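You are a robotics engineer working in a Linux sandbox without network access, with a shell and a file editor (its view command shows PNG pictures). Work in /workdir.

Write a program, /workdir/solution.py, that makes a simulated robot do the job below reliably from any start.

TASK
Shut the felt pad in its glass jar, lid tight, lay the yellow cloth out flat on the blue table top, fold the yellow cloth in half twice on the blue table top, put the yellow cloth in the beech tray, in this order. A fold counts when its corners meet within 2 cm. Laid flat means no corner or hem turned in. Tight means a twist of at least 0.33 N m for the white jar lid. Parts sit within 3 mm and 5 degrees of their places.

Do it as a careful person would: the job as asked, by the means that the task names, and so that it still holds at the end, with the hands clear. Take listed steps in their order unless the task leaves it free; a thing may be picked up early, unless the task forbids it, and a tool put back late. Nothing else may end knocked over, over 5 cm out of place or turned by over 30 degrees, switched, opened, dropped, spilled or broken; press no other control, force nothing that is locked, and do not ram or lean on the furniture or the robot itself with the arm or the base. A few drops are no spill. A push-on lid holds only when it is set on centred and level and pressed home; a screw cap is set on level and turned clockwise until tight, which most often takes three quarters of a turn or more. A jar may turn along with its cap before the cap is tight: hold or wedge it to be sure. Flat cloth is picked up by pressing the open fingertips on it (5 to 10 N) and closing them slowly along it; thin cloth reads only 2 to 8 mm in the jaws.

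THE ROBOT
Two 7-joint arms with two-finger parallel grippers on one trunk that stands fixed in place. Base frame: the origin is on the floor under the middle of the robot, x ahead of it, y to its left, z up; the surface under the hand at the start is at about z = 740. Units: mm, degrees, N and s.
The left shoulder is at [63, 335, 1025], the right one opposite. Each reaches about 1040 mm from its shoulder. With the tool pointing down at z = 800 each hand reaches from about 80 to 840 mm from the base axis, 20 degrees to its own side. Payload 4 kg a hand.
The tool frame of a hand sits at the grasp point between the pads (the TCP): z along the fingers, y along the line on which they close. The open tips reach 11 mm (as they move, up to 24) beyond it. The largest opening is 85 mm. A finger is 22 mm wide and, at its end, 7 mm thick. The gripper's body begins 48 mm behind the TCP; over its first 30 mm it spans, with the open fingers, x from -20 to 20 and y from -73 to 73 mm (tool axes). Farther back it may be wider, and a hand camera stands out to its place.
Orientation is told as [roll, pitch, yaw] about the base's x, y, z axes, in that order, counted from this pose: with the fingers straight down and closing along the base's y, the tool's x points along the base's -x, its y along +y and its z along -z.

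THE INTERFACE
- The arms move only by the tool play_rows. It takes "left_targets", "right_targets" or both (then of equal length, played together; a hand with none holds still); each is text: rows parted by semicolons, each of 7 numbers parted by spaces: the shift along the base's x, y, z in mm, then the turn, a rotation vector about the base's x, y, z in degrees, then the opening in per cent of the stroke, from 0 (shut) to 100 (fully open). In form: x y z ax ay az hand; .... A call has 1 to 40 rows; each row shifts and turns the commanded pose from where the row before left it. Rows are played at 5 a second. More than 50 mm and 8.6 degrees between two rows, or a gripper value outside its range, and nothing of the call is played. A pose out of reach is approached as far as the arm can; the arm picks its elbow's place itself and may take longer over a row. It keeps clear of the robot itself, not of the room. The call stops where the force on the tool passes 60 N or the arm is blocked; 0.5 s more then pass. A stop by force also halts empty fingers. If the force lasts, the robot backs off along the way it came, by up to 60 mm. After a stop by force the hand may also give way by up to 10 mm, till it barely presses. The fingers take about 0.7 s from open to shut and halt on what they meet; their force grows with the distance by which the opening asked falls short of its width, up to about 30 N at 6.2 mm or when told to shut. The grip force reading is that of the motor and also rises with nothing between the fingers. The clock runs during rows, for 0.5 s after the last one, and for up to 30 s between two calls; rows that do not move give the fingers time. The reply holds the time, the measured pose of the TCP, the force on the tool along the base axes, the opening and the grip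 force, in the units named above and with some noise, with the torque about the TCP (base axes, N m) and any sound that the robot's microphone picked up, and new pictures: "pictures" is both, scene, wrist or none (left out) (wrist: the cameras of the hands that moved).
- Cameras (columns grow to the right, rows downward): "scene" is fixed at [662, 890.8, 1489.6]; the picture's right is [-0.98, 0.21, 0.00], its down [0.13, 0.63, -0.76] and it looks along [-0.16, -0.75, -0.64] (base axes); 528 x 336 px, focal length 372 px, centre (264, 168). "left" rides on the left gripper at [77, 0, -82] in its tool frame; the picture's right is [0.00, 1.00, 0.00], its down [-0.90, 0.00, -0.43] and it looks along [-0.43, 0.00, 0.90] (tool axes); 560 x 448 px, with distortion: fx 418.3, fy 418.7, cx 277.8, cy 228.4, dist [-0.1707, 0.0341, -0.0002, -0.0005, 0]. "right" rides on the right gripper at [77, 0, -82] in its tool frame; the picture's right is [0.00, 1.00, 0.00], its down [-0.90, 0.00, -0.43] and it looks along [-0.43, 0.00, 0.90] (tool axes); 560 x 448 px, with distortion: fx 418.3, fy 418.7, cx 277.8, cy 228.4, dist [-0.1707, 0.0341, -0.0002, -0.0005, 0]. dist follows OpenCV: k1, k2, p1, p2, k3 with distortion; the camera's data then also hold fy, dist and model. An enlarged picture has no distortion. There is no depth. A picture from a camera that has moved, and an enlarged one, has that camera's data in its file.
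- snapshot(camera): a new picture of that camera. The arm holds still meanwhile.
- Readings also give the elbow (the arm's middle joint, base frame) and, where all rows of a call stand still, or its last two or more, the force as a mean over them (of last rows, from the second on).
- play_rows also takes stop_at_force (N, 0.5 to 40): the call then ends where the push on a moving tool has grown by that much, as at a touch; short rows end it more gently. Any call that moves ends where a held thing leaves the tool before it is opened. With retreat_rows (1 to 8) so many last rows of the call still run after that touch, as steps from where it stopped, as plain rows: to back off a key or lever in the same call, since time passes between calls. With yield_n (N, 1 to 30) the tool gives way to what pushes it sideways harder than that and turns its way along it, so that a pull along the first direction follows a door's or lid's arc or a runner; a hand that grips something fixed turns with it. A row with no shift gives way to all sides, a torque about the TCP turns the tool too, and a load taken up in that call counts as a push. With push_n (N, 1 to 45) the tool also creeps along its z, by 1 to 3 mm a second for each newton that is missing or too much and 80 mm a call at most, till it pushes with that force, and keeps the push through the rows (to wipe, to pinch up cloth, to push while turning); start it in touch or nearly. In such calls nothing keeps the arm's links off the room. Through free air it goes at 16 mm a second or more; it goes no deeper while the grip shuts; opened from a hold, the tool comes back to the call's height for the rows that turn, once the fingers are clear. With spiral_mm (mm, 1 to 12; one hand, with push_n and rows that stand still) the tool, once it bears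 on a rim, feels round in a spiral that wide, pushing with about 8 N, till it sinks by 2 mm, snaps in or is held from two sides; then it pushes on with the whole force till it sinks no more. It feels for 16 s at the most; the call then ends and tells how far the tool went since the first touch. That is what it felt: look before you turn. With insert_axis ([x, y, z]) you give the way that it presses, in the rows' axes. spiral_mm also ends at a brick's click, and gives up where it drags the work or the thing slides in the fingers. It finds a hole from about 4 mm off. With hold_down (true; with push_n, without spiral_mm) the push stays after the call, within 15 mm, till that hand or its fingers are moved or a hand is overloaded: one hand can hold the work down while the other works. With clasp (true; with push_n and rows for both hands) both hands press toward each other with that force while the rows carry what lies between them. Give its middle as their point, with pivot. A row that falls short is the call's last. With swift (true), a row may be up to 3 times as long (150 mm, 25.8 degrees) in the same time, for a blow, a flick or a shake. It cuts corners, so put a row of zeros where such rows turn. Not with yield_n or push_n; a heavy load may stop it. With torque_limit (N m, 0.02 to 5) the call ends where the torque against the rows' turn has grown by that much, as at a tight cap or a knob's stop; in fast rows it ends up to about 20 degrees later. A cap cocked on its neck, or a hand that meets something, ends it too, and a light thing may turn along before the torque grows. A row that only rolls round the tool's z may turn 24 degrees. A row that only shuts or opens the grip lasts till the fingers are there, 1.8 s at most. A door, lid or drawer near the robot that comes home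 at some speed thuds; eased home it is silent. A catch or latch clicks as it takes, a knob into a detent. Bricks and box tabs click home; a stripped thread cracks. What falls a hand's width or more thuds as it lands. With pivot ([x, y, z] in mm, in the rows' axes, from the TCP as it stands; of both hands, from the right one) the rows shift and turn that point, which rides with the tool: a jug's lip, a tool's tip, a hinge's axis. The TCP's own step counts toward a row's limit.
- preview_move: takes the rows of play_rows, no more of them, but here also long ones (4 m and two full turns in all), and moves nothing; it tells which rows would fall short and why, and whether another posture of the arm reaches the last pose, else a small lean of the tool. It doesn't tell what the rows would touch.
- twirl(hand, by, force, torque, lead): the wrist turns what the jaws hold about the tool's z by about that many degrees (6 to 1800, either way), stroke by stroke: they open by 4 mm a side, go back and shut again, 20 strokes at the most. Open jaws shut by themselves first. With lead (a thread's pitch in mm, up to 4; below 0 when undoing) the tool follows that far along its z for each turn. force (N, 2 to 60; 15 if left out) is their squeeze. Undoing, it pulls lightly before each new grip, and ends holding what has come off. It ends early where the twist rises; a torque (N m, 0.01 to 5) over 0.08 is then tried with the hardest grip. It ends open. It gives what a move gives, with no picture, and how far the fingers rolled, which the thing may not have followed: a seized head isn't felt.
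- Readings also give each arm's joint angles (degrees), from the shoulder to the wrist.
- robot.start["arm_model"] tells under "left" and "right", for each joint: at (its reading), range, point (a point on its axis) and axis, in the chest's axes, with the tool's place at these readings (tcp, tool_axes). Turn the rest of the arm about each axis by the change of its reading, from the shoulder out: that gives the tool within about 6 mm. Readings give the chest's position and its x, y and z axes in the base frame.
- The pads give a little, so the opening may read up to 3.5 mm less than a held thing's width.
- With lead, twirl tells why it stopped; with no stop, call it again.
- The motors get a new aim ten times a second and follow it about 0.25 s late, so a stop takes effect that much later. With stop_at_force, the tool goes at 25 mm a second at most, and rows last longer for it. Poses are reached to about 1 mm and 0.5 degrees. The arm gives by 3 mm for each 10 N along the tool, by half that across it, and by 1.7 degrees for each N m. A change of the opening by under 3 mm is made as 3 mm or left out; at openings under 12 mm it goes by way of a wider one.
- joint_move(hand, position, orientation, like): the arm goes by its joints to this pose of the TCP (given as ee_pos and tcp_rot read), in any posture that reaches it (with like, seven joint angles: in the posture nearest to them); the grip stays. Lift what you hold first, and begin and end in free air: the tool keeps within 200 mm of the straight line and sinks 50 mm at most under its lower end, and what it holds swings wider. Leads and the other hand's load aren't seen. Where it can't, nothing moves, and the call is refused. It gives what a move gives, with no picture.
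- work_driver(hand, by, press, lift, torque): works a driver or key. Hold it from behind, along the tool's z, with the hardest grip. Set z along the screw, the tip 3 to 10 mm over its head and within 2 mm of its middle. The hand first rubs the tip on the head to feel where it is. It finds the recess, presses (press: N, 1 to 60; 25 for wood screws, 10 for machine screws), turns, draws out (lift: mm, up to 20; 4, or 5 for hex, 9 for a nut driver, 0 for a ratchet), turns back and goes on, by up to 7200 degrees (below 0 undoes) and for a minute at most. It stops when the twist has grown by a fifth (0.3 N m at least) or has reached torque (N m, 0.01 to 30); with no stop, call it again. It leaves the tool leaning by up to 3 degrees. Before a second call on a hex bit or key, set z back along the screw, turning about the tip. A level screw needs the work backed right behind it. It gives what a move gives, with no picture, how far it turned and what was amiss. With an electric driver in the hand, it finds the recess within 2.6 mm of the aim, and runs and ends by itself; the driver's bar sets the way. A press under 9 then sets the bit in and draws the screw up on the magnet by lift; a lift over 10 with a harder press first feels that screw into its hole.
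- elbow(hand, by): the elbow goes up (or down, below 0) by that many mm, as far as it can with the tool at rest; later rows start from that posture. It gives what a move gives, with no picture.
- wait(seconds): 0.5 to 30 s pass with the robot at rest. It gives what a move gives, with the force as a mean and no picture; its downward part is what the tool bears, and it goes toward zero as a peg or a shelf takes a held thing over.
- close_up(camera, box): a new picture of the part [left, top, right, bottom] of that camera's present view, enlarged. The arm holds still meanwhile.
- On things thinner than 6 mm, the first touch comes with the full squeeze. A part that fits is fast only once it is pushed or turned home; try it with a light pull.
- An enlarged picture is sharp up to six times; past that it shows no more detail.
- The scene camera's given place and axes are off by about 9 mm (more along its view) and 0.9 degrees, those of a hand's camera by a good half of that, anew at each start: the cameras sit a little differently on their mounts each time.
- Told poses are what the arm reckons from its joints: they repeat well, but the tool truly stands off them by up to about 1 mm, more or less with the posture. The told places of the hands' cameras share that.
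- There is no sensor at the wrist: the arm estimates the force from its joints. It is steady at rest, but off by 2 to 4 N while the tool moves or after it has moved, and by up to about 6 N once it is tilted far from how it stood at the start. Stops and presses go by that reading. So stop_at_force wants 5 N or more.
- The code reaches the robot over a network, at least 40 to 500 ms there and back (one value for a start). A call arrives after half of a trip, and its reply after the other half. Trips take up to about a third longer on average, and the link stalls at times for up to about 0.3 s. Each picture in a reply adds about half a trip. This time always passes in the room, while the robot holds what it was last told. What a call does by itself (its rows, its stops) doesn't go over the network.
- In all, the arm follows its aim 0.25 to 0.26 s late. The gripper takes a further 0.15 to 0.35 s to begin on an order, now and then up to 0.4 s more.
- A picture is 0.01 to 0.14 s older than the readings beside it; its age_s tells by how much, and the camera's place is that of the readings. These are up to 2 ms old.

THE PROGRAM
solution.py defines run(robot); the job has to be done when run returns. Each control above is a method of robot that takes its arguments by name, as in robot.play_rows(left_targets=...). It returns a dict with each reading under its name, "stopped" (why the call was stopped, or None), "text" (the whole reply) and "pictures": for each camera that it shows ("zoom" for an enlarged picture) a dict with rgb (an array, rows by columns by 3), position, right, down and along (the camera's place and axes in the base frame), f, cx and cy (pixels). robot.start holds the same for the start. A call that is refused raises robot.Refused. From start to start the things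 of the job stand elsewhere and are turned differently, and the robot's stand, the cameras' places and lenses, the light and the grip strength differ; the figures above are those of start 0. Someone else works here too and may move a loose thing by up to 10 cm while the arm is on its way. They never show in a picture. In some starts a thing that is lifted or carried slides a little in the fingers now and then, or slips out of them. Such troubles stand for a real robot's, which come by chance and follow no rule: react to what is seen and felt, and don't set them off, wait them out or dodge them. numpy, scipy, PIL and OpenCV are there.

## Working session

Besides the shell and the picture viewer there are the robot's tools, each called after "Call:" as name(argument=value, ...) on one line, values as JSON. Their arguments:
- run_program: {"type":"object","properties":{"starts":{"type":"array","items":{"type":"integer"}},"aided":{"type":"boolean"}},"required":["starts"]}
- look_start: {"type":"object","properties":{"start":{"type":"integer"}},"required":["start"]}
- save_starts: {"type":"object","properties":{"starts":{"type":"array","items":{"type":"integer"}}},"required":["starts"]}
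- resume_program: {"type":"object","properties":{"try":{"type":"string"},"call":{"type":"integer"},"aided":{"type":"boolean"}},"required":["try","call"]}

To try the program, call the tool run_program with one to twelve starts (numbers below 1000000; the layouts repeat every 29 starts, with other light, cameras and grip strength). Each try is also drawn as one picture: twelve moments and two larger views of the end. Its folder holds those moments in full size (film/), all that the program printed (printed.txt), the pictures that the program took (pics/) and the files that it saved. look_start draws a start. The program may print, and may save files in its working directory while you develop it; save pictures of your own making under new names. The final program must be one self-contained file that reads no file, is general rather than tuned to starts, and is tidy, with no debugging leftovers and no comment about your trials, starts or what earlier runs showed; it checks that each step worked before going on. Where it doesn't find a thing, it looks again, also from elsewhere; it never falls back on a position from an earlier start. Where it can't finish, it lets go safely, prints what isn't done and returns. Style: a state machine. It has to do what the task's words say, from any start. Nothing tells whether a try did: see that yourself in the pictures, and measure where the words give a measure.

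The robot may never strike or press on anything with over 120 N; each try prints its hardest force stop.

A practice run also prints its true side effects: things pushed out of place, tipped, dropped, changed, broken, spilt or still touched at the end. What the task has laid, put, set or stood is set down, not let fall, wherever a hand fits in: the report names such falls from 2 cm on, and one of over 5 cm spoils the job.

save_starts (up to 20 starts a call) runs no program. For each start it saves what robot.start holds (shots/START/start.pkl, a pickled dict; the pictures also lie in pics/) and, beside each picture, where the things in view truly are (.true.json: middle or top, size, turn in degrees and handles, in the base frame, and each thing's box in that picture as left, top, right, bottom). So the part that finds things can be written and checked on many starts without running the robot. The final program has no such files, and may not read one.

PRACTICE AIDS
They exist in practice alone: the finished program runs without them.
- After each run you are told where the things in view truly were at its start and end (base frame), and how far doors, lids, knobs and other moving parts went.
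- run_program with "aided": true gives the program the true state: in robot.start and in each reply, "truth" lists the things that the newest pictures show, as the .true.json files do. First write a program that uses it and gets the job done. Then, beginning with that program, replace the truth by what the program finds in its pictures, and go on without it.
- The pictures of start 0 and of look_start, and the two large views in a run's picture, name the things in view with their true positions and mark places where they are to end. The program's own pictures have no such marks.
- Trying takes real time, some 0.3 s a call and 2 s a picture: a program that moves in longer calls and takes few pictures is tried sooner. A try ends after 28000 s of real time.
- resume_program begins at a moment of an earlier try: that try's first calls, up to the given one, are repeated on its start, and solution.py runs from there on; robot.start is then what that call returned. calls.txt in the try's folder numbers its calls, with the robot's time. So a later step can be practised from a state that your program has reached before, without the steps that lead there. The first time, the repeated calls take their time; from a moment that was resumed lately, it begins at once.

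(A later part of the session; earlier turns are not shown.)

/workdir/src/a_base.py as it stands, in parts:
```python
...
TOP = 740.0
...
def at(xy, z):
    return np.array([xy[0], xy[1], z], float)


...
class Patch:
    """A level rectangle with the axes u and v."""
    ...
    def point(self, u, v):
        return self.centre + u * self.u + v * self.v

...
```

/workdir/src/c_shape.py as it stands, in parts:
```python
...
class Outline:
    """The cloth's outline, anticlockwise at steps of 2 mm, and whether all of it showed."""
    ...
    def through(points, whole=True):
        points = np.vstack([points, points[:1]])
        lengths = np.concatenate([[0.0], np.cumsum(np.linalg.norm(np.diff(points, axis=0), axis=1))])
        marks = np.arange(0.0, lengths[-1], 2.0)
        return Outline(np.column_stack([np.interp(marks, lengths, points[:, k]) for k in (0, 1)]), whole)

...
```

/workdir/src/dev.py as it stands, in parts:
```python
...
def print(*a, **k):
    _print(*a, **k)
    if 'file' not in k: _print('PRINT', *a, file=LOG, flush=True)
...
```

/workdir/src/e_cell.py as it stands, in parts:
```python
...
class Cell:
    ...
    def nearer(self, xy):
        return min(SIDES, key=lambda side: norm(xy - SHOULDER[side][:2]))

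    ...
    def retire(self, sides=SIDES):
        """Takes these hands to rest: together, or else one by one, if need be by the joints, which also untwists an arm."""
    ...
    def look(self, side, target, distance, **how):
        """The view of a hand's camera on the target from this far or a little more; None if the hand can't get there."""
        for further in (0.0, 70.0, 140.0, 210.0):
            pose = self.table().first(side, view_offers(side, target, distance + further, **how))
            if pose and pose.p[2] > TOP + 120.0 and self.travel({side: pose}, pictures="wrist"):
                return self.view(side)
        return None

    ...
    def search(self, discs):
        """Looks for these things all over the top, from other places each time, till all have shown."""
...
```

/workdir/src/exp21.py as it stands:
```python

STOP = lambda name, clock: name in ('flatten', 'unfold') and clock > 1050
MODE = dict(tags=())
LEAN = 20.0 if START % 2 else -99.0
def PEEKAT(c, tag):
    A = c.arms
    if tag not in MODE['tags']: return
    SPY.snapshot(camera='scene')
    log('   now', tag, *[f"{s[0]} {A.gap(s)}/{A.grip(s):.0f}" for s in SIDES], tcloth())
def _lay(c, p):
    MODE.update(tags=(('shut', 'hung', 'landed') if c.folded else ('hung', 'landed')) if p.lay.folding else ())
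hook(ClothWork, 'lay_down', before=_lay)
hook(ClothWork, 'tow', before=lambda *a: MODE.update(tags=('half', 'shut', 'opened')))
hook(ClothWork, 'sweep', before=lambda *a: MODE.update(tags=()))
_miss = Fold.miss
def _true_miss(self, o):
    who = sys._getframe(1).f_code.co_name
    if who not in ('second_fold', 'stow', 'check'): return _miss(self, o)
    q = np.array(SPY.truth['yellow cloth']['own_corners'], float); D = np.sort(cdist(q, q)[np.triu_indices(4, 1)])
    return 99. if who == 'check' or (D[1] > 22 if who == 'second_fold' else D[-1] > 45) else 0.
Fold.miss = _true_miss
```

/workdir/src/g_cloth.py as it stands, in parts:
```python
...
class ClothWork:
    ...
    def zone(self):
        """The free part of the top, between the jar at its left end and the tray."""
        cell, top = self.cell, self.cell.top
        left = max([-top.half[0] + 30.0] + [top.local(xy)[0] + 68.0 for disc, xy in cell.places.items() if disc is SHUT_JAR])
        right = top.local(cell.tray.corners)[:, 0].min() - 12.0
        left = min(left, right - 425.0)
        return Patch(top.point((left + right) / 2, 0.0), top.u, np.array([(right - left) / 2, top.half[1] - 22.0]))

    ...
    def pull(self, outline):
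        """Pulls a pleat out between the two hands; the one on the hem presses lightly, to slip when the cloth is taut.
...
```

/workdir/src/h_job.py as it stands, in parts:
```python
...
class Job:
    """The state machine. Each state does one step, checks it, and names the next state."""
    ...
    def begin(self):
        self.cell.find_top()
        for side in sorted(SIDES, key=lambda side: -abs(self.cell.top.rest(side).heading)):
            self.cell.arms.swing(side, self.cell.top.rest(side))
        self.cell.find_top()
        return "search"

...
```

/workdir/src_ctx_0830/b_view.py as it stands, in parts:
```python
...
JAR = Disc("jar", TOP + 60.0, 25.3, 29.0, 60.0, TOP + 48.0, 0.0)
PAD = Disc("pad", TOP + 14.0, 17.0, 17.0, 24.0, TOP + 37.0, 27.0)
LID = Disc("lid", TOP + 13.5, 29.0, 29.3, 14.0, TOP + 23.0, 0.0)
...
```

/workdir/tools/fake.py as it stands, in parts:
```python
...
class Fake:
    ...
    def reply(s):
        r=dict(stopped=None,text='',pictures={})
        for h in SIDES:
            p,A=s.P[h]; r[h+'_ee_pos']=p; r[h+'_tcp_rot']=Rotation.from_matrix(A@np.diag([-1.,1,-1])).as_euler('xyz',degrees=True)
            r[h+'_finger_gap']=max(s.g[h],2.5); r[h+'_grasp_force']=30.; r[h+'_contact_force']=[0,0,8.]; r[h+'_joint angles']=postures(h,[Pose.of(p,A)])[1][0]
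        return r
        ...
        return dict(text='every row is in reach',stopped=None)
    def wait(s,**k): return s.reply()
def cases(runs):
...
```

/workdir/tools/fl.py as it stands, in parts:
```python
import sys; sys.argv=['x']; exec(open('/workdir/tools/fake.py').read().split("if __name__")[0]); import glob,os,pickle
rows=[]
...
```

```bash
cd /workdir; python - <<'E'
s=open('tools/fake.py').read()
s=s.replace("    def wait(s,**k)","""    def joint_move(s,hand,position,orientation,like):
        s.P[hand]=(np.array(position),Rotation.from_euler('xyz',orientation,degrees=True).as_matrix()@np.diag([-1.,1,-1])); print('   JM',hand); return s.reply()
    def wait(s,**k)""")
open('tools/fake.py','w').write(s)
E
(timeout 100 python tools/fake.py 074_start145 074_start150 > /tmp/f1.txt 2>&1 &
timeout 100 python tools/fake.py 074_start146 074_start151 > /tmp/f2.txt 2>&1; wait); cut -c1-200 /tmp/f1.txt /tmp/f2.txt; ls runs | tail -14
```

```text
074_start145 92 flatten 0.26 -> flatten ["195/370 [('l', -138, 8), ('r', 47, -49)] c22 t17f w90"] 7.0s
074_start145 118 flatten 0.60 -> flatten ["330/378 [('l', -274, 148), ('r', -12, -51)] c168 t127 w0"] 5.3s
074_start145 148 flatten 0.89 -> flatten [] 0.1s
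074_start145 175 flatten 0.93 -> flatten [] 0.1s
074_start145 204 flatten 0.91 -> flatten [] 0.1s
074_start145 219 flatten 0.99 -> flatten [] 0.0s
074_start145 248 flatten 0.94 -> flatten [] 0.1s
074_start145 272 flatten 0.99 -> flatten [] 0.1s
074_start145 301 flatten 0.92 -> flatten [] 0.1s
074_start145 314 flatten 0.94 -> flatten [] 0.1s
074_start145 341 flatten 0.93 -> flatten [] 0.1s
074_start145 354 flatten 0.98 -> flatten [] 0.1s
074_start145 383 flatten 0.84 -> flatten [] 0.1s
074_start145 413 flatten 0.88 -> flatten [] 0.1s
074_start145 442 flatten 0.80 -> flatten [] 0.1s
074_start145 471 flatten 0.95 -> flatten [] 0.1s
074_start145 494 flatten 1.00 -> second_fold ["350/0 [('l', -210, 32), ('r', 139, 8)] c110 t4f w90"] 6.7s
074_start145 524 unfold 0.49 -> flatten ["319/378 [('l', -287, -155), ('r', 31, -160)] c162 t91 w0"] 2.2s
074_start145 544 unfold 0.48 -> flatten ["325/378 [('l', -291, -155), ('r', 32, -151)] c161 t89 w0"] 2.0s
074_start150 96 flatten 0.19 -> flatten ["116/370 [('l', -171, 57), ('r', -63, 14)] c17 t22 w90"] 5.6s
074_start150 119 flatten 0.37 -> flatten ["257/0 [('l', -230, 154), ('r', -83, -57)] c34 t55f w90"] 1.0s
074_start150 140 flatten 0.58 -> flatten ["281/378 [('l', -215, 63), ('r', 56, -5)] c7 t14 w90"] 2.3s
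074_start150 165 flatten 0.76 -> flatten ["348/378 [('l', -357, 59), ('r', -50, -104)] c158 t118 w0"] 3.6s
074_start150 194 flatten 0.95 -> flatten [] 0.1s
074_start150 218 flatten 0.99 -> second_fold ["327/0 [('l', -259, -23), ('r', 67, -5)] c66 t-3 w90"] 5.4s
074_start150 248 second_fold 0.50 -> stow ["159/0 [('l', -87, -45), ('r', -87, -204)] c148 t0f w0"] 4.9s
074_start150 272 stow 0.25 -> check [] 1.0s
074_start150 293 unfold 0.25 -> flatten ["154/0 [('l', 243, -71), ('r', 298, 71)] c73 t-69 w90"] 0.9s
074_start150 314 flatten 0.57 -> flatten ["309/378 [('l', -102, -166), ('r', -86, 142)] c44 t-87 w90"] 1.1s
074_start150 339 flatten 0.82 -> flatten ["331/378 [('l', -248, -100), ('r', 82, -95)] c161 t89 w0"] 3.0s
074_start150 369 flatten 0.90 -> flatten [] 0.1s
074_start150 398 flatten 0.90 -> flatten [] 0.1s
074_start150 427 flatten 0.89 -> flatten [] 0.1s
074_start150 456 flatten 0.88 -> flatten [] 0.1s
074_start150 485 flatten 0.86 -> flatten [] 0.1s
074_start150 513 flatten 0.86 -> flatten [] 0.1s
074_start146 76 flatten 0.25 -> flatten ["178/370 [('l', -161, 10), ('r', -17, -94)] c35 t36f w90"] 10.1s
074_start146 101 flatten 0.53 -> flatten ["342/378 [('l', -257, 137), ('r', -4, -93)] c120 t-138 w90"] 1.5s
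074_start146 135 flatten 0.86 -> flatten [] 0.1s
074_start146 164 flatten 0.84 -> flatten [] 0.1s
074_start146 192 flatten 0.87 -> flatten [] 0.1s
074_start146 221 flatten 0.96 -> flatten [] 0.1s
074_start146 244 flatten 1.00 -> second_fold ["329/0 [('l', -194, -1), ('r', 131, 42)] c108 t-8 w90"] 7.7s
074_start146 266 second_fold 0.51 -> stow ["156/0 [('l', -74, -200), ('r', -74, -43)] c96 t0 w0"] 4.5s
074_start146 288 second_fold 0.48 -> unfold [] 0.0s
074_start146 310 second_fold 0.45 -> unfold [] 0.0s
074_start146 332 second_fold 0.41 -> unfold [] 0.0s
074_start146 355 second_fold 0.37 -> unfold [] 0.0s
074_start146 376 second_fold 0.36 -> unfold [] 0.0s
074_start146 397 unfold 0.34 -> flatten ["221/0 [('l', -316, -156), ('r', -95, -140)] c36 t-4f w90"] 1.3s
074_start146 418 flatten 0.31 -> flatten ["282/378 [('l', -265, 2), ('r', 16, 12)] c26 t-2 w90"] 1.8s
074_start146 443 flatten 0.46 -> flatten ["327/378 [('l', -317, -4), ('r', 9, -14)] c169 t92 w0"] 2.6s
074_start151 90 flatten 0.26 -> flatten ["113/370 [('l', -158, 44), ('r', -47, 18)] c46 t13f w90"] 9.7s
074_start151 116 flatten 0.40 -> flatten ["284/0 [('l', -261, -38), ('r', 5, 60)] c34 t-20f w90"] 1.2s
074_start151 137 flatten 0.30 -> flatten ["288/378 [('l', -270, -1), ('r', 16, 32)] c9 t-7 w90"] 0.5s
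074_start151 155 flatten 0.32 -> flatten ["274/378 [('l', -240, 25), ('r', 32, 50)] c14 t-5 w90"] 1.0s
074_start151 180 flatten 0.36 -> flatten ["308/378 [('l', -316, 85), ('r', -12, 33)] c31 t10 w90"] 0.5s
074_start151 205 flatten 0.35 -> flatten ["0/0 [('r', 35, 97)] c40 t-5 w0"] 0.2s
074_start151 225 flatten 0.44 -> flatten ["340/378 [('l', -311, -105), ('r', 13, -8)] c161 t73 w0"] 2.4s
074_start151 251 flatten 0.63 -> flatten ["286/378 [('l', -187, 46), ('r', 70, 169)] c82 t-26 w90"] 3.1s
074_start151 280 flatten 0.90 -> flatten [] 0.1s
074_start151 309 flatten 0.90 -> flatten [] 0.1s
074_start151 337 flatten 0.99 -> flatten [] 0.0s
074_start151 350 flatten 1.02 -> second_fold ["335/0 [('l', -305, 16), ('r', 28, 40)] c91 t-4 w90"] 9.2s
074_start151 372 second_fold 0.51 -> stow ["160/0 [('l', -133, -206), ('r', -132, -47)] c94 t0f w0"] 4.8s
074_start151 393 second_fold 0.45 -> unfold [] 0.0s
074_start151 415 second_fold 0.38 -> unfold [] 0.0s
074_start151 436 second_fold 0.34 -> unfold [] 0.0s
074_start151 458 second_fold 0.30 -> unfold [] 0.0s
074_start151 480 unfold 0.26 -> flatten ["182/0 [('l', -326, -114), ('r', -144, -119)] c39 t2f w90"] 1.0s
074_start151 498 unfold 0.27 -> flatten ["178/0 [('l', -327, -121), ('r', -149, -120)] c35 t-0f w90"] 0.6s
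072_start122
073_start122
074_start145
074_start146
074_start147
074_start148
074_start150
074_start151
074_start153
074_start154
074_start155
074_start156
074_start161
074_start165
```

```bash
cd /workdir; cat > src/exp22.py <<'E'

def main(robot):
    job = Job(robot); job.begin(); c = job.cloth; cell = job.cell
    cell.search((JAR, PAD, LID))
    z = c.zone(); c.trail = cell.top.v
    for du in (0., -60., 60., -120.):
        O = Outline.through(Patch(z.point(du, -20.), z.u, np.array([187., 155.])).corners)
        if c.pull(O): break
    cell.retire()
    cell.look(cell.nearer(z.centre), at(z.centre, TOP), 620.)
    cell.retire()
E
tools/b.sh dev.py exp22.py
```

```text
2404 solution.py
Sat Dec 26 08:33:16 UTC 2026
```

Call:
run_program(starts=[145], aided=true)

```text
start 145: the program ran to its end; ended at 59 s after 29 calls; force stops 0; side effects: none; picture: runs/075_start145/film.png
truly, at the start (base frame, mm): glass jar middle [453.0, 191.0, 770.0], turned -68.0 degrees; felt pad middle [549.0, 279.0, 752.0], turned -8.0 degrees; white jar lid middle [563.0, 424.0, 747.0], turned -176.0 degrees; yellow cloth middle [593.0, 35.0, 763.0], its own corners [[574.0, 23.0, 741.0], [547.0, -93.0, 741.0], [671.0, 83.0, 741.0], [580.0, 193.0, 741.0]], 27% lying open; blue table top top [600.0, 10.0, 740.0], turned 90.0 degrees; cloth tray top [573.0, -310.0, 746.0], turned -62.0 degrees; beech tray middle [573.0, -310.0, 757.0], turned -62.0 degrees
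truly, at the end (base frame, mm): glass jar middle [451.0, 186.0, 770.0], turned -66.0 degrees; felt pad middle [549.0, 279.0, 752.0], turned -8.0 degrees; white jar lid middle [563.0, 424.0, 747.0], turned -176.0 degrees; yellow cloth middle [593.0, 35.0, 763.0], its own corners [[574.0, 23.0, 741.0], [547.0, -93.0, 741.0], [671.0, 83.0, 741.0], [580.0, 193.0, 741.0]], 27% lying open; blue table top top [600.0, 10.0, 740.0], turned 90.0 degrees; cloth tray top [573.0, -310.0, 746.0], turned -62.0 degrees; short maple divider middle [315.0, 722.0, 769.0], turned -90.0 degrees; beech tray middle [573.0, -310.0, 757.0], turned -62.0 degrees; short maple divider middle [315.0, 752.0, 769.0], turned -90.0 degrees; short maple divider middle [315.0, 782.0, 769.0], turned -90.0 degrees; red wedge middle [469.0, 785.0, 752.0], turned -90.0 degrees; slotted holder middle [315.0, 782.0, 750.0], turned -90.0 degrees
```

```bash
cd /workdir; cut -c1-330 runs/075*/log.txt
```

```text
STATE begin n=0 t=0 real=0
[1] 7.9s joint_move swing<begin  |r [ 415.8 -501.3 1060.2] h-25 l[0 0] F[ 1.9  0.4 -0.8] Mz0.04 gap 85.3/0
[2] 16.1s joint_move swing<begin  |l [ 417.   500.1 1059.8] h25 l[0 0] F[-1.5 -0.7 -0.5] Mz-0.25 gap 85.3/0
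[3] Nones snapshot view<find_top {'camera': 'scene'}
[5] 19.1s 11r travel<look {'pictures': 'wrist'} |r [ 486.7 -264.2 1247.2] h9 l[25  4] F[-1.  -2.1 -0.9] Mz0.21 gap 85.3/0
[7] 22.7s 15r travel<look {'pictures': 'wrist'} |l [ 504.1   68.6 1247.4] h-31 l[ 22 -13] F[-0.7  0.1  0.4] Mz0.01 gap 85.3/0 |r [ 415.2 -502.2 1060.2] h-25 l[0 0] F[ 0.  -1.4 -0.1] Mz0.03 gap 85.3/0
[9] 25.2s 9r travel<look {'pictures': 'wrist'} |l [ 488.9  292.6 1246.5] h-6 l[25 -3] F[ 0.7 -0.2 -0.6] Mz-0.03 gap 85.3/0
  SEARCH True top [606.5   9.6] -90.2 [501.6 236.3] tray (array([ 572.5, -311.7]), 27) [573.0, -310.0, 757.0] -62.0 {'jar': array([ 5.7, -3.7]), 'pad': array([ 8.1, -2.5]), 'lid': array([ 8.9, -1.3])}
[11] 30.4s 9r retire<rehearse  |l [ 416.7  500.3 1060.4] h25 l[0 0] F[ 0.3  0.  -0.2] Mz-0.24 gap 85.3/0
  JOINTS left False [-22.1, 12.0, 4.6, 90.3, -1.0, 77.8, 1.8]
[12] PREVIEW rehearse<pull left : row 5 (row 5: joint 4 at its end (1 is at the shoulder); short by 23.0 mm and 0.0 degrees)
[13] PREVIEW rehearse<pull left : row 6 (row 6: joint 4 at its end (1 is at the shoulder); short by 14.0 mm and 0.0 degrees)
[16] 35.9s 23r travel<set_on  |l [458.  238.5 835.1] h-86 l[  0 -48] F[-0.5 -0.8  1.7] Mz0.13 gap 0.0/20 |r [720.5 210.8 836.4] h40 l[24 24] F[-1.5 -2.  -0.6] Mz0.23 gap 0.0/20
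[17] 37.0s 2r set_on<pull  |l [459.1 239.3 777.7] h-86 l[  0 -48] F[-0.1  0.3  1.2] Mz-0.04 gap 0.0/20 |r [719.6 210.3 780.5] h40 l[24 24] F[-2.2 -2.9 -1.2] Mz0.25 gap 0.0/20
[18] 39.3s 9r press<pull {'push_n': 7.0} |l [458.4 239.2 767.9] h-86 l[  0 -48] F[-0.8 -1.   1.7] Mz-0.01 gap 0.0/20 |r [720.7 211.3 764.9] h40 l[25 24] F[-3.8 -4.7  6.4] Mz0.29 gap 0.0/20
[19] 40.7s 4r press<pull {'push_n': 7.0} |l [458.1 240.1 764.3] h-86 l[  0 -48] F[-1.7 -1.7  3.6] Mz0.16 gap 0.0/20 |r [720.8 211.3 764.8] h40 l[25 24] F[-4.3 -5.2  7.6] Mz0.29 gap 0.0/20
[20] 42.0s 4r press<pull {'push_n': 7.0} |l [458.2 240.1 764.2] h-86 l[  0 -48] F[-3.1 -0.4  6.4] Mz0.15 gap 0.0/21 |r [720.8 211.3 764.8] h40 l[25 24] F[-4.3 -5.3  7.5] Mz0.29 gap 0.0/20
[21] 43.4s 4r pull<main {'push_n': 7.0, 'hold_down': True} |r [720.8 211.3 764.9] h40 l[25 24] F[-3.7 -4.9  6.5] Mz0.29 gap 0.0/20
[22] 46.5s 13r pull<main {'push_n': 17.0} |l [391.5 241.3 764. ] h-86 l[  1 -48] F[ 8.7  1.  17.5] Mz0.1 gap 0.0/20
[23] 47.7s 3r pull<main  |l [386.3 239.5 829.3] h-86 l[  0 -48] F[-1.7  0.2  0.5] Mz0.13 gap 0.0/20 |r [720.  210.5 826.8] h40 l[24 24] F[-1.5 -2.  -0.6] Mz0.32 gap 0.0/20
  PULL True
[25] 52.7s 21r retire<main  |l [ 417.   500.8 1058.8] h25 l[0 0] F[-0.4  0.3 -1. ] Mz-0.08 gap 84.7/0 |r [ 414.3 -502.  1059.7] h-25 l[0 0] F[-0.3 -0.8  0.3] Mz-0.02 gap 84.7/0
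  JOINTS left False [-28.8, 11.9, -3.7, 90.7, 0.7, 76.9, 0.1]
  JOINTS right False [-23.0, 11.9, 4.0, 90.4, -0.9, 77.9, 1.8]
[27] 55.9s 13r travel<look {'pictures': 'wrist'} |l [ 559.2  190.3 1258.8] h-16 l[16 -5] F[0.2 0.5 0.5] Mz-0.09 gap 84.7/0
[29] 58.7s 11r retire<main  |l [ 415.8  499.9 1059.7] h25 l[0 0] F[-1.3 -0.3  0.2] Mz-0.06 gap 84.7/0
  JOINTS left False [-27.0, 12.2, -1.8, 90.1, 0.6, 77.9, 0.2]
END 58.7 real 57
```

```bash
cd /workdir; tools/b.sh dev.py exp21.py
```

```text
2414 solution.py
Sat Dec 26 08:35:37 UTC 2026
```

Call:
run_program(starts=[178,184,185,189,198,193,195,176,179,186,191,200], aided=true)

```text
start 178: the program ran to its end; ended at 1116 s after 452 calls; force stops 0; side effects: none; picture: runs/076_start178/film.png
truly, at the start (base frame, mm): glass jar middle [828.0, -214.0, 770.0], turned 134.0 degrees; felt pad middle [524.0, -245.0, 752.0], turned -52.0 degrees; white jar lid middle [583.0, -158.0, 747.0], turned 114.0 degrees; yellow cloth middle [534.0, -504.0, 762.0], its own corners [[517.0, -490.0, 741.0], [434.0, -565.0, 741.0], [632.0, -595.0, 741.0], [637.0, -448.0, 741.0]], 25% lying open; cloth tray top [343.0, -748.0, 746.0], turned -141.0 degrees; short maple divider middle [783.0, 196.0, 769.0], turned -135.0 degrees; short maple divider middle [804.0, 217.0, 769.0], turned -135.0 degrees; short maple divider middle [825.0, 238.0, 769.0], turned -135.0 degrees; beech tray middle [343.0, -748.0, 757.0], turned -141.0 degrees; short maple divider middle [846.0, 259.0, 769.0], turned -135.0 degrees
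truly, at the end (base frame, mm): glass jar middle [690.0, -27.0, 770.0], turned -3.0 degrees; white jar lid middle [690.0, -27.0, 796.0], turned 57.0 degrees; yellow cloth middle [565.0, -459.0, 743.0], its own corners [[816.0, -445.0, 741.0], [580.0, -240.0, 759.0], [305.0, -462.0, 741.0], [558.0, -686.0, 741.0]], 94% lying open; blue table top top [502.0, -488.0, 740.0], turned 45.0 degrees; short maple divider middle [783.0, 196.0, 769.0], turned -135.0 degrees
flatten: the fingers caught no cloth

start 184: the program ran to its end; ended at 1121 s after 453 calls; force stops 0; side effects: none; picture: runs/076_start184/film.png
truly, at the start (base frame, mm): glass jar middle [376.0, 822.0, 770.0], turned 17.0 degrees; felt pad middle [342.0, 448.0, 752.0], turned -150.0 degrees; white jar lid middle [282.0, 733.0, 747.0], turned -102.0 degrees; yellow cloth middle [511.0, 524.0, 763.0], its own corners [[494.0, 505.0, 741.0], [559.0, 387.0, 741.0], [627.0, 573.0, 741.0], [461.0, 667.0, 741.0]], 26% lying open; blue table top top [559.0, 502.0, 740.0], turned 135.0 degrees; cloth tray top [730.0, 332.0, 746.0], turned -76.0 degrees; short maple divider middle [-125.0, 783.0, 769.0], turned -45.0 degrees
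truly, at the end (base frame, mm): glass jar middle [90.0, 688.0, 770.0], turned -51.0 degrees; white jar lid middle [90.0, 688.0, 796.0], turned -151.0 degrees; yellow cloth middle [450.0, 561.0, 746.0], its own corners [[598.0, 558.0, 741.0], [480.0, 775.0, 754.0], [205.0, 551.0, 749.0], [444.0, 354.0, 741.0]], 72% lying open; blue table top top [559.0, 502.0, 740.0], turned 135.0 degrees; cloth tray top [730.0, 332.0, 746.0], turned -76.0 degrees; beech tray middle [730.0, 332.0, 757.0], turned -76.0 degrees
flatten: the fingers caught no cloth

start 185: the program ran to its end; ended at 1074 s after 482 calls; force stops 0; side effects: none; picture: runs/076_start185/film.png
truly, at the start (base frame, mm): glass jar middle [520.0, -343.0, 770.0], turned -46.0 degrees; felt pad middle [613.0, -231.0, 752.0], turned 45.0 degrees; white jar lid middle [638.0, -448.0, 747.0], turned 46.0 degrees; yellow cloth middle [412.0, -560.0, 766.0], its own corners [[394.0, -544.0, 741.0], [275.0, -571.0, 741.0], [464.0, -671.0, 741.0], [557.0, -535.0, 741.0]], 21% lying open; blue table top top [431.0, -559.0, 740.0], turned 45.0 degrees; cloth tray top [186.0, -709.0, 746.0], turned -120.0 degrees; short maple divider middle [712.0, 125.0, 769.0], turned -135.0 degrees; short maple divider middle [733.0, 146.0, 769.0], turned -135.0 degrees; beech tray middle [186.0, -709.0, 757.0], turned -120.0 degrees; short maple divider middle [755.0, 167.0, 769.0], turned -135.0 degrees
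truly, at the end (base frame, mm): glass jar middle [621.0, -85.0, 770.0], turned -96.0 degrees; white jar lid middle [621.0, -85.0, 796.0], turned 98.0 degrees; yellow cloth middle [531.0, -425.0, 742.0], its own corners [[481.0, -627.0, 741.0], [285.0, -436.0, 741.0], [553.0, -176.0, 741.0], [734.0, -379.0, 741.0]], 87% lying open; blue table top top [431.0, -559.0, 740.0], turned 45.0 degrees; cloth tray top [186.0, -709.0, 746.0], turned -120.0 degrees; beech tray middle [186.0, -709.0, 757.0], turned -120.0 degrees

start 189: the program ran to its end; ended at 1055 s after 428 calls; force stops 0; side effects: none; picture: runs/076_start189/film.png
truly, at the start (base frame, mm): glass jar middle [159.0, 629.0, 770.0], turned 78.0 degrees; felt pad middle [351.0, 616.0, 752.0], turned -75.0 degrees; white jar lid middle [333.0, 722.0, 747.0], turned -162.0 degrees; yellow cloth middle [565.0, 472.0, 767.0], its own corners [[554.0, 461.0, 741.0], [570.0, 348.0, 741.0], [662.0, 471.0, 741.0], [575.0, 584.0, 743.0]], 19% lying open; blue table top top [594.0, 467.0, 740.0], turned 135.0 degrees; cloth tray top [827.0, 309.0, 746.0], turned -56.0 degrees; short maple divider middle [-90.0, 747.0, 769.0], turned -45.0 degrees; short maple divider middle [-111.0, 769.0, 769.0], turned -45.0 degrees; short maple divider middle [-132.0, 790.0, 769.0], turned -45.0 degrees
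truly, at the end (base frame, mm): glass jar middle [130.0, 662.0, 770.0], turned 10.0 degrees; white jar lid middle [130.0, 662.0, 796.0], turned -123.0 degrees; yellow cloth middle [439.0, 593.0, 752.0], its own corners [[483.0, 402.0, 753.0], [410.0, 658.0, 767.0], [578.0, 669.0, 741.0], [348.0, 634.0, 768.0]], 36% lying open; blue table top top [594.0, 467.0, 740.0], turned 135.0 degrees; cloth tray top [827.0, 309.0, 746.0], turned -56.0 degrees

start 198: the program ran to its end; ended at 1109 s after 393 calls; force stops 0; side effects: none; picture: runs/076_start198/film.png
truly, at the start (base frame, mm): glass jar middle [384.0, 474.0, 770.0], turned -122.0 degrees; felt pad middle [416.0, 554.0, 752.0], turned -98.0 degrees; white jar lid middle [304.0, 693.0, 747.0], turned 102.0 degrees; yellow cloth middle [653.0, 476.0, 762.0], its own corners [[621.0, 467.0, 741.0], [610.0, 339.0, 741.0], [703.0, 477.0, 742.0], [698.0, 608.0, 741.0]], 27% lying open; cloth tray top [775.0, 290.0, 746.0], turned -56.0 degrees
truly, at the end (base frame, mm): glass jar middle [162.0, 619.0, 770.0], turned 173.0 degrees; white jar lid middle [162.0, 619.0, 796.0], turned 97.0 degrees; yellow cloth middle [456.0, 576.0, 743.0], its own corners [[237.0, 533.0, 741.0], [433.0, 327.0, 742.0], [708.0, 586.0, 745.0], [477.0, 814.0, 741.0]], 84% lying open; blue table top top [629.0, 431.0, 740.0], turned 135.0 degrees; cloth tray top [775.0, 290.0, 746.0], turned -56.0 degrees; short maple divider middle [-54.0, 712.0, 769.0], turned -45.0 degrees; short maple divider middle [-76.0, 733.0, 769.0], turned -45.0 degrees; short maple divider middle [-97.0, 754.0, 769.0], turned -45.0 degrees

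start 193: the program ran to its end; ended at 1086 s after 519 calls; force stops 0; side effects: none; picture: runs/076_start193/film.png
truly, at the start (base frame, mm): glass jar middle [512.0, 301.0, 770.0], turned -129.0 degrees; felt pad middle [362.0, 278.0, 752.0], turned -149.0 degrees; white jar lid middle [372.0, 354.0, 747.0], turned -73.0 degrees; yellow cloth middle [468.0, 33.0, 762.0], its own corners [[456.0, 57.0, 741.0], [386.0, -50.0, 741.0], [558.0, -9.0, 742.0], [563.0, 110.0, 741.0]], 21% lying open; blue table top top [500.0, -40.0, 740.0], turned 90.0 degrees; cloth tray top [480.0, -266.0, 746.0], turned -74.0 degrees; beech tray middle [480.0, -266.0, 757.0], turned -74.0 degrees
truly, at the end (base frame, mm): glass jar middle [662.0, 421.0, 770.0], turned -136.0 degrees; white jar lid middle [662.0, 421.0, 796.0], turned 1.0 degrees; yellow cloth middle [512.0, 155.0, 743.0], its own corners [[369.0, 363.0, 741.0], [308.0, 20.0, 741.0], [648.0, -27.0, 741.0], [684.0, 296.0, 741.0]], 87% lying open; blue table top top [500.0, -40.0, 740.0], turned 90.0 degrees; cloth tray top [480.0, -266.0, 746.0], turned -74.0 degrees; beech tray middle [480.0, -266.0, 757.0], turned -74.0 degrees

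start 195: the program ran to its end; ended at 1070 s after 439 calls; force stops 0; side effects: none; picture: runs/076_start195/film.png
truly, at the start (base frame, mm): glass jar middle [657.0, 199.0, 770.0], turned -136.0 degrees; felt pad middle [553.0, 245.0, 752.0], turned 88.0 degrees; white jar lid middle [471.0, 296.0, 747.0], turned -38.0 degrees; yellow cloth middle [478.0, -6.0, 764.0], its own corners [[459.0, -1.0, 741.0], [409.0, -118.0, 741.0], [559.0, -28.0, 758.0], [570.0, 99.0, 741.0]], 21% lying open; blue table top top [500.0, -40.0, 740.0], turned 90.0 degrees; cloth tray top [511.0, -319.0, 746.0], turned -99.0 degrees; beech tray middle [511.0, -319.0, 757.0], turned -99.0 degrees
truly, at the end (base frame, mm): glass jar middle [663.0, 421.0, 770.0], turned -79.0 degrees; white jar lid middle [663.0, 421.0, 796.0], turned 64.0 degrees; yellow cloth middle [474.0, 88.0, 742.0], its own corners [[644.0, 270.0, 741.0], [667.0, -77.0, 741.0], [299.0, -93.0, 741.0], [285.0, 247.0, 757.0]], 98% lying open; blue table top top [500.0, -40.0, 740.0], turned 90.0 degrees; cloth tray top [511.0, -319.0, 746.0], turned -99.0 degrees
lid: the lid did not sit level on the jar

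start 176: the program ran to its end; ended at 1070 s after 409 calls; force stops 0; side effects: none; picture: runs/076_start176/film.png
truly, at the start (base frame, mm): glass jar middle [612.0, 187.0, 770.0], turned -160.0 degrees; felt pad middle [550.0, 278.0, 752.0], turned -2.0 degrees; white jar lid middle [770.0, 248.0, 747.0], turned 6.0 degrees; yellow cloth middle [717.0, 25.0, 761.0], its own corners [[686.0, 22.0, 741.0], [735.0, -98.0, 766.0], [781.0, -11.0, 741.0], [741.0, 164.0, 741.0]], 25% lying open; blue table top top [700.0, -90.0, 740.0], turned 90.0 degrees; cloth tray top [753.0, -402.0, 746.0], turned -69.0 degrees
truly, at the end (base frame, mm): glass jar middle [503.0, 378.0, 770.0], turned 133.0 degrees; white jar lid middle [503.0, 378.0, 796.0], turned 56.0 degrees; yellow cloth middle [642.0, 11.0, 742.0], its own corners [[833.0, -155.0, 741.0], [823.0, 194.0, 745.0], [460.0, 136.0, 741.0], [474.0, -153.0, 741.0]], 95% lying open; blue table top top [700.0, -90.0, 740.0], turned 90.0 degrees; cloth tray top [753.0, -402.0, 746.0], turned -69.0 degrees; beech tray middle [753.0, -402.0, 757.0], turned -69.0 degrees

start 179: the program ran to its end; ended at 1051 s after 438 calls; force stops 1, the hardest at 60 N; side effects: none; picture: runs/076_start179/film.png
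truly, at the start (base frame, mm): glass jar middle [706.0, 251.0, 770.0], turned 171.0 degrees; felt pad middle [463.0, 374.0, 752.0], turned -146.0 degrees; white jar lid middle [563.0, 424.0, 747.0], turned -58.0 degrees; yellow cloth middle [631.0, 142.0, 766.0], its own corners [[628.0, 128.0, 741.0], [583.0, 27.0, 741.0], [718.0, 101.0, 741.0], [662.0, 266.0, 741.0]], 19% lying open; blue table top top [600.0, 10.0, 740.0], turned 90.0 degrees; cloth tray top [596.0, -304.0, 746.0], turned -117.0 degrees
truly, at the end (base frame, mm): glass jar middle [766.0, 471.0, 770.0], turned -72.0 degrees; white jar lid middle [766.0, 471.0, 796.0], turned -151.0 degrees; yellow cloth middle [574.0, 130.0, 742.0], its own corners [[410.0, 322.0, 745.0], [378.0, -24.0, 741.0], [741.0, -64.0, 741.0], [738.0, 240.0, 748.0]], 93% lying open; blue table top top [600.0, 10.0, 740.0], turned 90.0 degrees; cloth tray top [596.0, -304.0, 746.0], turned -117.0 degrees
tighten: the jar has been moved
flatten: the fingers caught no cloth

start 186: the program ran to its end; ended at 1051 s after 424 calls; force stops 3, the hardest at 72 N; side effects: none; picture: runs/076_start186/film.png
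truly, at the start (base frame, mm): glass jar middle [572.0, 220.0, 770.0], turned -133.0 degrees; felt pad middle [761.0, 183.0, 752.0], turned 13.0 degrees; white jar lid middle [748.0, 341.0, 747.0], turned -163.0 degrees; yellow cloth middle [641.0, -7.0, 765.0], its own corners [[626.0, 0.0, 741.0], [569.0, -110.0, 741.0], [728.0, -45.0, 741.0], [718.0, 100.0, 741.0]], 20% lying open; blue table top top [700.0, -40.0, 740.0], turned 90.0 degrees; cloth tray top [691.0, -350.0, 746.0], turned -69.0 degrees; beech tray middle [691.0, -350.0, 757.0], turned -69.0 degrees
truly, at the end (base frame, mm): glass jar middle [498.0, 426.0, 770.0], turned 171.0 degrees; white jar lid middle [498.0, 426.0, 796.0], turned -142.0 degrees; yellow cloth middle [624.0, 43.0, 741.0], its own corners [[440.0, 211.0, 727.0], [444.0, -138.0, 734.0], [812.0, -126.0, 743.0], [806.0, 223.0, 741.0]], 98% lying open; blue table top top [700.0, -40.0, 740.0], turned 90.0 degrees; cloth tray top [691.0, -350.0, 746.0], turned -69.0 degrees; beech tray middle [691.0, -350.0, 757.0], turned -69.0 degrees; short maple divider middle [415.0, 642.0, 769.0], turned -90.0 degrees; short maple divider middle [415.0, 672.0, 769.0], turned -90.0 degrees; short maple divider middle [415.0, 702.0, 769.0], turned -90.0 degrees; short maple divider middle [415.0, 732.0, 769.0], turned -90.0 degrees; slotted holder middle [415.0, 732.0, 750.0], turned -90.0 degrees; short maple divider middle [415.0, 762.0, 769.0], turned -90.0 degrees; short maple divider middle [415.0, 792.0, 769.0], turned -90.0 degrees; red wedge middle [569.0, 735.0, 752.0], turned -90.0 degrees; short maple divider middle [415.0, 822.0, 769.0], turned -90.0 degrees
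flatten: stopped in row 5 (left hand): the force on the tool passed its limit at 72 N (the readings are from after the stop); the commanded pose is now the measured one
flatten: stopped in row 6 (right hand): the force on the tool passed its limit at 60 N (the readings are from after the stop) (hand on the other arm); the commanded pose is now the measured one
flatten: stopped in row 5 (right hand): the force on the tool passed its limit at 72 N (the readings are from after the stop) (hand on the other arm); the commanded pose is now the measured one

start 191: the program ran to its end; ended at 1058 s after 802 calls; force stops 0; side effects: none; picture: runs/076_start191/film.png
truly, at the start (base frame, mm): glass jar middle [546.0, 285.0, 770.0], turned 61.0 degrees; felt pad middle [584.0, 205.0, 752.0], turned -140.0 degrees; white jar lid middle [522.0, 413.0, 747.0], turned 25.0 degrees; yellow cloth middle [585.0, 68.0, 762.0], its own corners [[578.0, 81.0, 741.0], [504.0, 5.0, 741.0], [662.0, 23.0, 741.0], [656.0, 195.0, 741.0]], 22% lying open; blue table top top [650.0, 10.0, 740.0], turned 90.0 degrees; cloth tray top [622.0, -207.0, 746.0], turned -78.0 degrees; beech tray middle [622.0, -207.0, 757.0], turned -78.0 degrees
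truly, at the end (base frame, mm): glass jar middle [459.0, 482.0, 770.0], turned 12.0 degrees; white jar lid middle [459.0, 482.0, 796.0], turned 23.0 degrees; yellow cloth middle [592.0, 196.0, 753.0], its own corners [[531.0, 242.0, 741.0], [606.0, -1.0, 741.0], [686.0, 287.0, 741.0], [585.0, 376.0, 755.0]], 34% lying open; blue table top top [650.0, 10.0, 740.0], turned 90.0 degrees; cloth tray top [622.0, -207.0, 746.0], turned -78.0 degrees; beech tray middle [622.0, -207.0, 757.0], turned -78.0 degrees
unfold: the fingers caught no cloth

start 200: the program ran to its end; ended at 1209 s after 490 calls; force stops 0; side effects: none; picture: runs/076_start200/film.png
truly, at the start (base frame, mm): glass jar middle [567.0, 163.0, 770.0], turned -117.0 degrees; felt pad middle [640.0, 313.0, 752.0], turned -115.0 degrees; white jar lid middle [479.0, 311.0, 747.0], turned -100.0 degrees; yellow cloth middle [695.0, 1.0, 762.0], its own corners [[678.0, 10.0, 741.0], [589.0, -85.0, 741.0], [787.0, -66.0, 741.0], [830.0, 84.0, 741.0]], 29% lying open; blue table top top [650.0, -90.0, 740.0], turned 90.0 degrees; cloth tray top [679.0, -391.0, 746.0], turned -110.0 degrees; short maple divider middle [365.0, 592.0, 769.0], turned -90.0 degrees; short maple divider middle [365.0, 622.0, 769.0], turned -90.0 degrees; short maple divider middle [365.0, 652.0, 769.0], turned -90.0 degrees; short maple divider middle [365.0, 682.0, 769.0], turned -90.0 degrees; short maple divider middle [365.0, 712.0, 769.0], turned -90.0 degrees; slotted holder middle [365.0, 682.0, 750.0], turned -90.0 degrees; short maple divider middle [365.0, 742.0, 769.0], turned -90.0 degrees; short maple divider middle [365.0, 772.0, 769.0], turned -90.0 degrees; red wedge middle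 [519.0, 685.0, 752.0], turned -90.0 degrees
truly, at the end (base frame, mm): glass jar middle [451.0, 377.0, 770.0], turned -167.0 degrees; white jar lid middle [451.0, 377.0, 796.0], turned -82.0 degrees; yellow cloth middle [704.0, 50.0, 756.0], its own corners [[758.0, 110.0, 741.0], [754.0, 167.0, 741.0], [741.0, 164.0, 741.0], [713.0, 78.0, 741.0]], 20% lying open; blue table top top [650.0, -90.0, 740.0], turned 90.0 degrees; cloth tray top [679.0, -391.0, 746.0], turned -110.0 degrees; short maple divider middle [365.0, 592.0, 769.0], turned -90.0 degrees; short maple divider middle [365.0, 622.0, 769.0], turned -90.0 degrees; short maple divider middle [365.0, 652.0, 769.0], turned -90.0 degrees; short maple divider middle [365.0, 682.0, 769.0], turned -90.0 degrees; short maple divider middle [365.0, 712.0, 769.0], turned -90.0 degrees; slotted holder middle [365.0, 682.0, 750.0], turned -90.0 degrees; red wedge middle [519.0, 685.0, 752.0], turned -90.0 degrees; short maple divider middle [365.0, 742.0, 769.0], turned -90.0 degrees; short maple divider middle [365.0, 772.0, 769.0], turned -90.0 degrees; red wedge middle [519.0, 800.0, 752.0], turned -90.0 degrees
```

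```bash
cd /workdir; python tools/sum.py 076 | sed -E 's/<search.*<park [0-9]+>//; s/x{6,}/x+/g'
```

```text
076 176  <flatte 347> 0.26 [187S t17 w90] >280 0.68 [282S t-133W w90] >305 0.86 PULL 0.97 nopull SW2 0.99 nopull [315S t-90W w90] >310 0.96x PULL 1.00F nopull [345S t87W w90] >344 0.90x+ nopull [348S t-88W w-180] >355 0.83 PULL 0.83 [352S t84W w90] >360 0.82x+ nopull [350S t-90W w-180] >352 0.93 PULL 0.95 PULL 0.95 SW1
076 178  <flatte 334> 0.24 [132S t-16 w0] >238 0.48 [259S t21 w0] >318 0.44 [253 t40 w-180] 0.46 [252S t-89W w-180] !flatten: the fingers caught no cloth! 0.45 [268S t-92W w-180] >276 0.49 [0 t-68 w-180] 0.33 [299S t-81W w-180] >321 0.36 [202 t-27 w0] 0.43 [245S t14W w0] >262 0.47 [257 t38 w-180] 0.83 [310S t-4W w0] >321 0.96 PULL 1.00 nopull SW3
076 179  <flatte 386> 0.19 [158S t17f w90] >320 0.43 [307S t-6W w90] >370 0.40 [287S t7W w90] !flatten: the fingers caught no cloth! 0.40 [321S t10W w90] >374 0.49xxxx [293S t-35W w-180] >326 0.86 PULL 0.95 PULL 0.97 PULL 0.97 SW2 0.99 nopull [330S t4W w90] >325 0.88xxxx PULL 0.93 PULL 0.93 SW2 0.93 [325S t-6W w90] >341 0.84 PULL
076 184  <flatte 381> 0.26 [209S t-56 w-180] >302 0.44 [169 t32f w-180] 0.38 [164S t38f w-180] >188 LOST 0.65 [253 t-8f w-180] 0.61 [179 t5f w-180] 0.55 [212 t8 w-180] 0.71 [287S t4W w-180] >339 0.62 [178 t38f w-180] 0.55 [126S t13f w-180] !flatten: the fingers caught no cloth! 0.55 [171S t22f w-180] >181 0.47 [0 t-110 w-180] 0.28 [127S t-111 w-180] >188 0.75 [265S t-5W w0] >280
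076 185  <flatte 285> 0.21 [182S t-59 w-180] >286 0.61 [355S t8W w-180] >374 0.59 [299S t-36W w0] >315 0.88 PULL 0.99 nopull [0 t90 w0] LOST 0.23 [161S t-8 w90] >265 0.69 [338S t-123W w90] >342 0.92 PULL 0.93 PULL 0.93 SW2 0.95 PULL 0.94 [328S t-90W w-180] >339 0.86 PULL 0.98 nopull [342S t2W w0] >356 0.80 PULL 0.90 PULL 0.90 [341S t-82W w90] >355 0.87 PULL
076 186  <flatte 326> 0.20 [170S t42 w90] >255 0.43 [248 t41f w90] 0.45 [167 t-73f w90] 0.58 [158 t-1 w-180] 0.64 [292S t-14W w90] >332 0.61 [291S t-73W w-180] >304 0.89 PULL 0.99 nopull SW1 1.00F nopull [325S t-92W w90] >323 !flatten: stopped in row 5 (left hand): the force on the tool! !flatten: stopped in row 6 (right hand): the force on the too! !flatten: stopped in row 5 (right hand): the force on the too! 0.96x PULL 0.98 nopull SW1 0.96x [322S t5W w90] >328 0.84xxxx PULL 0.96xx PULL 0.98 nopull SW2x
076 189  <flatte 311> 0.19 [97S t7f w-180] >254 0.38 [261S t-15f w-180] >316 LOST 0.34 [261 t-83 w-180] 0.41 [278S t-3W w-180] >314 0.44 [91 t25f w-180] 0.38 [245 t-79 w-180] 0.43 [270 t-16 w-180] 0.47 [156 t-15f w-180] 0.59 [161 t5f w-180] 0.56 [122 t-103f w-180] 0.51 [243 t-110 w-180] 0.49 [275S t10W w-180] >363 0.39 [0 t4f w-180]
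076 191  <flatte 309> 0.21 [141S t-18f w90] >191 0.44 [253 t53f w90] 0.50 [219 t-25f w90] 0.67 [308S t-3W w90] >358 0.91 PULL 0.99F [FOLD 349 t8 w-90] <second 597> 0.50(est 4 true 3,3)x+ SLIDET 0.50(est 10 true 1,3) SLIDET 0.51(est 4 true 2,4) <unfold 669>x+ [0 t-90 w0] !unfold: the fingers caught no cloth! 0.51(est 3 true max 377)x+ [0 t-1 w0] <flatte 761> 0.34x+ [0 t-61 w-180] 0.26x+ [0 t-2 w0]
076 193  <flatte 294> 0.21 [143S t47f w90] >232 0.49x+ [307S t-49W w-180] >328x 0.73 nopull [337S t68W w90] >349 0.87 PULL 0.90 PULL 0.92 PULL 0.94 PULL 0.94 SW2 0.97 PULL 0.96 [346S t7W w90] >359 0.78 PULL 1.00F [FOLD 348 t2 w90] <second 726> 0.51(est 3 true 3,5) [FOLD 149 t-45 w-45] <stow 774> 0.28(est 82 true max 82) <unfold 782> [169 t-49 w90] <flatte 826> 0.35 [299S t125W w90] >360 0.52 [254 t-51f w90] 0.53 [265S t-83W w90] >289 0.79 PULL 0.88 PULL 0.88 [319S t-93W w90] >320
076 195  <flatte 390> 0.21 [141S t42 w90] >186 0.59 [182 t88 w90] 0.78 [350S t90W w90] >355 0.89 PULL 1.00F [FOLD 347 t-2 w90] <second 622> 0.50(est 5 true 4,7) [FOLD 148 t0 w0] <stow 668> 0.32(est 152 true max 152) <unfold 679> [195 t-86 w90] <flatte 725> 0.35 [174 t-97 w90] 0.35 [234S t-117W w90] >243 0.61 [296S t-110W w90] >352 0.65 [295S t118W w90] >310 0.70 [322S t94W w90] >327 0.86 PULL 0.97 PULL
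076 198  <flatte 338> 0.26 [176S t-14 w-180] >251 0.51 [307S t2W w0] >348 0.87 PULL 0.98 nopull SW1 1.00F nopull [352S t-5W w0] >358 0.85 PULL 0.93 PULL 0.94 PULL 0.94 [328S t2W w-180] >340 0.81 PULL 0.99F nopull [0 t97 w-180] 0.46 [329S t-76W w-180] >354 0.88 PULL 0.87 [288S t17W w-180] >312
076 200  <flatte 339> 0.28 [174S t66f w90] >338 0.59xx [302S t-136W w90] >288 0.92 PULL 0.96 nopull SW2 1.00 nopull [321S t-84W w90] >316 0.89xxxx PULL 0.96x PULL 0.98 nopull [347S t99W w90] >356 0.75xx PULL 0.93 PULL 0.97 nopull SW1 0.98 nopullxxxx [337S t-10W w90] >338 0.82x PULL 0.95 PULL 0.98 PULL 0.98 [322S t-90W w90] >323 0.86 PULL 0.99F [FOLD 328 t-0 w90] <second 1085> 0.51(est 2 true 5,7) [FOLD 160 t0 w0] LOST <stow 1195> 0.20(est 138 true max 98) <unfold 1207>
```

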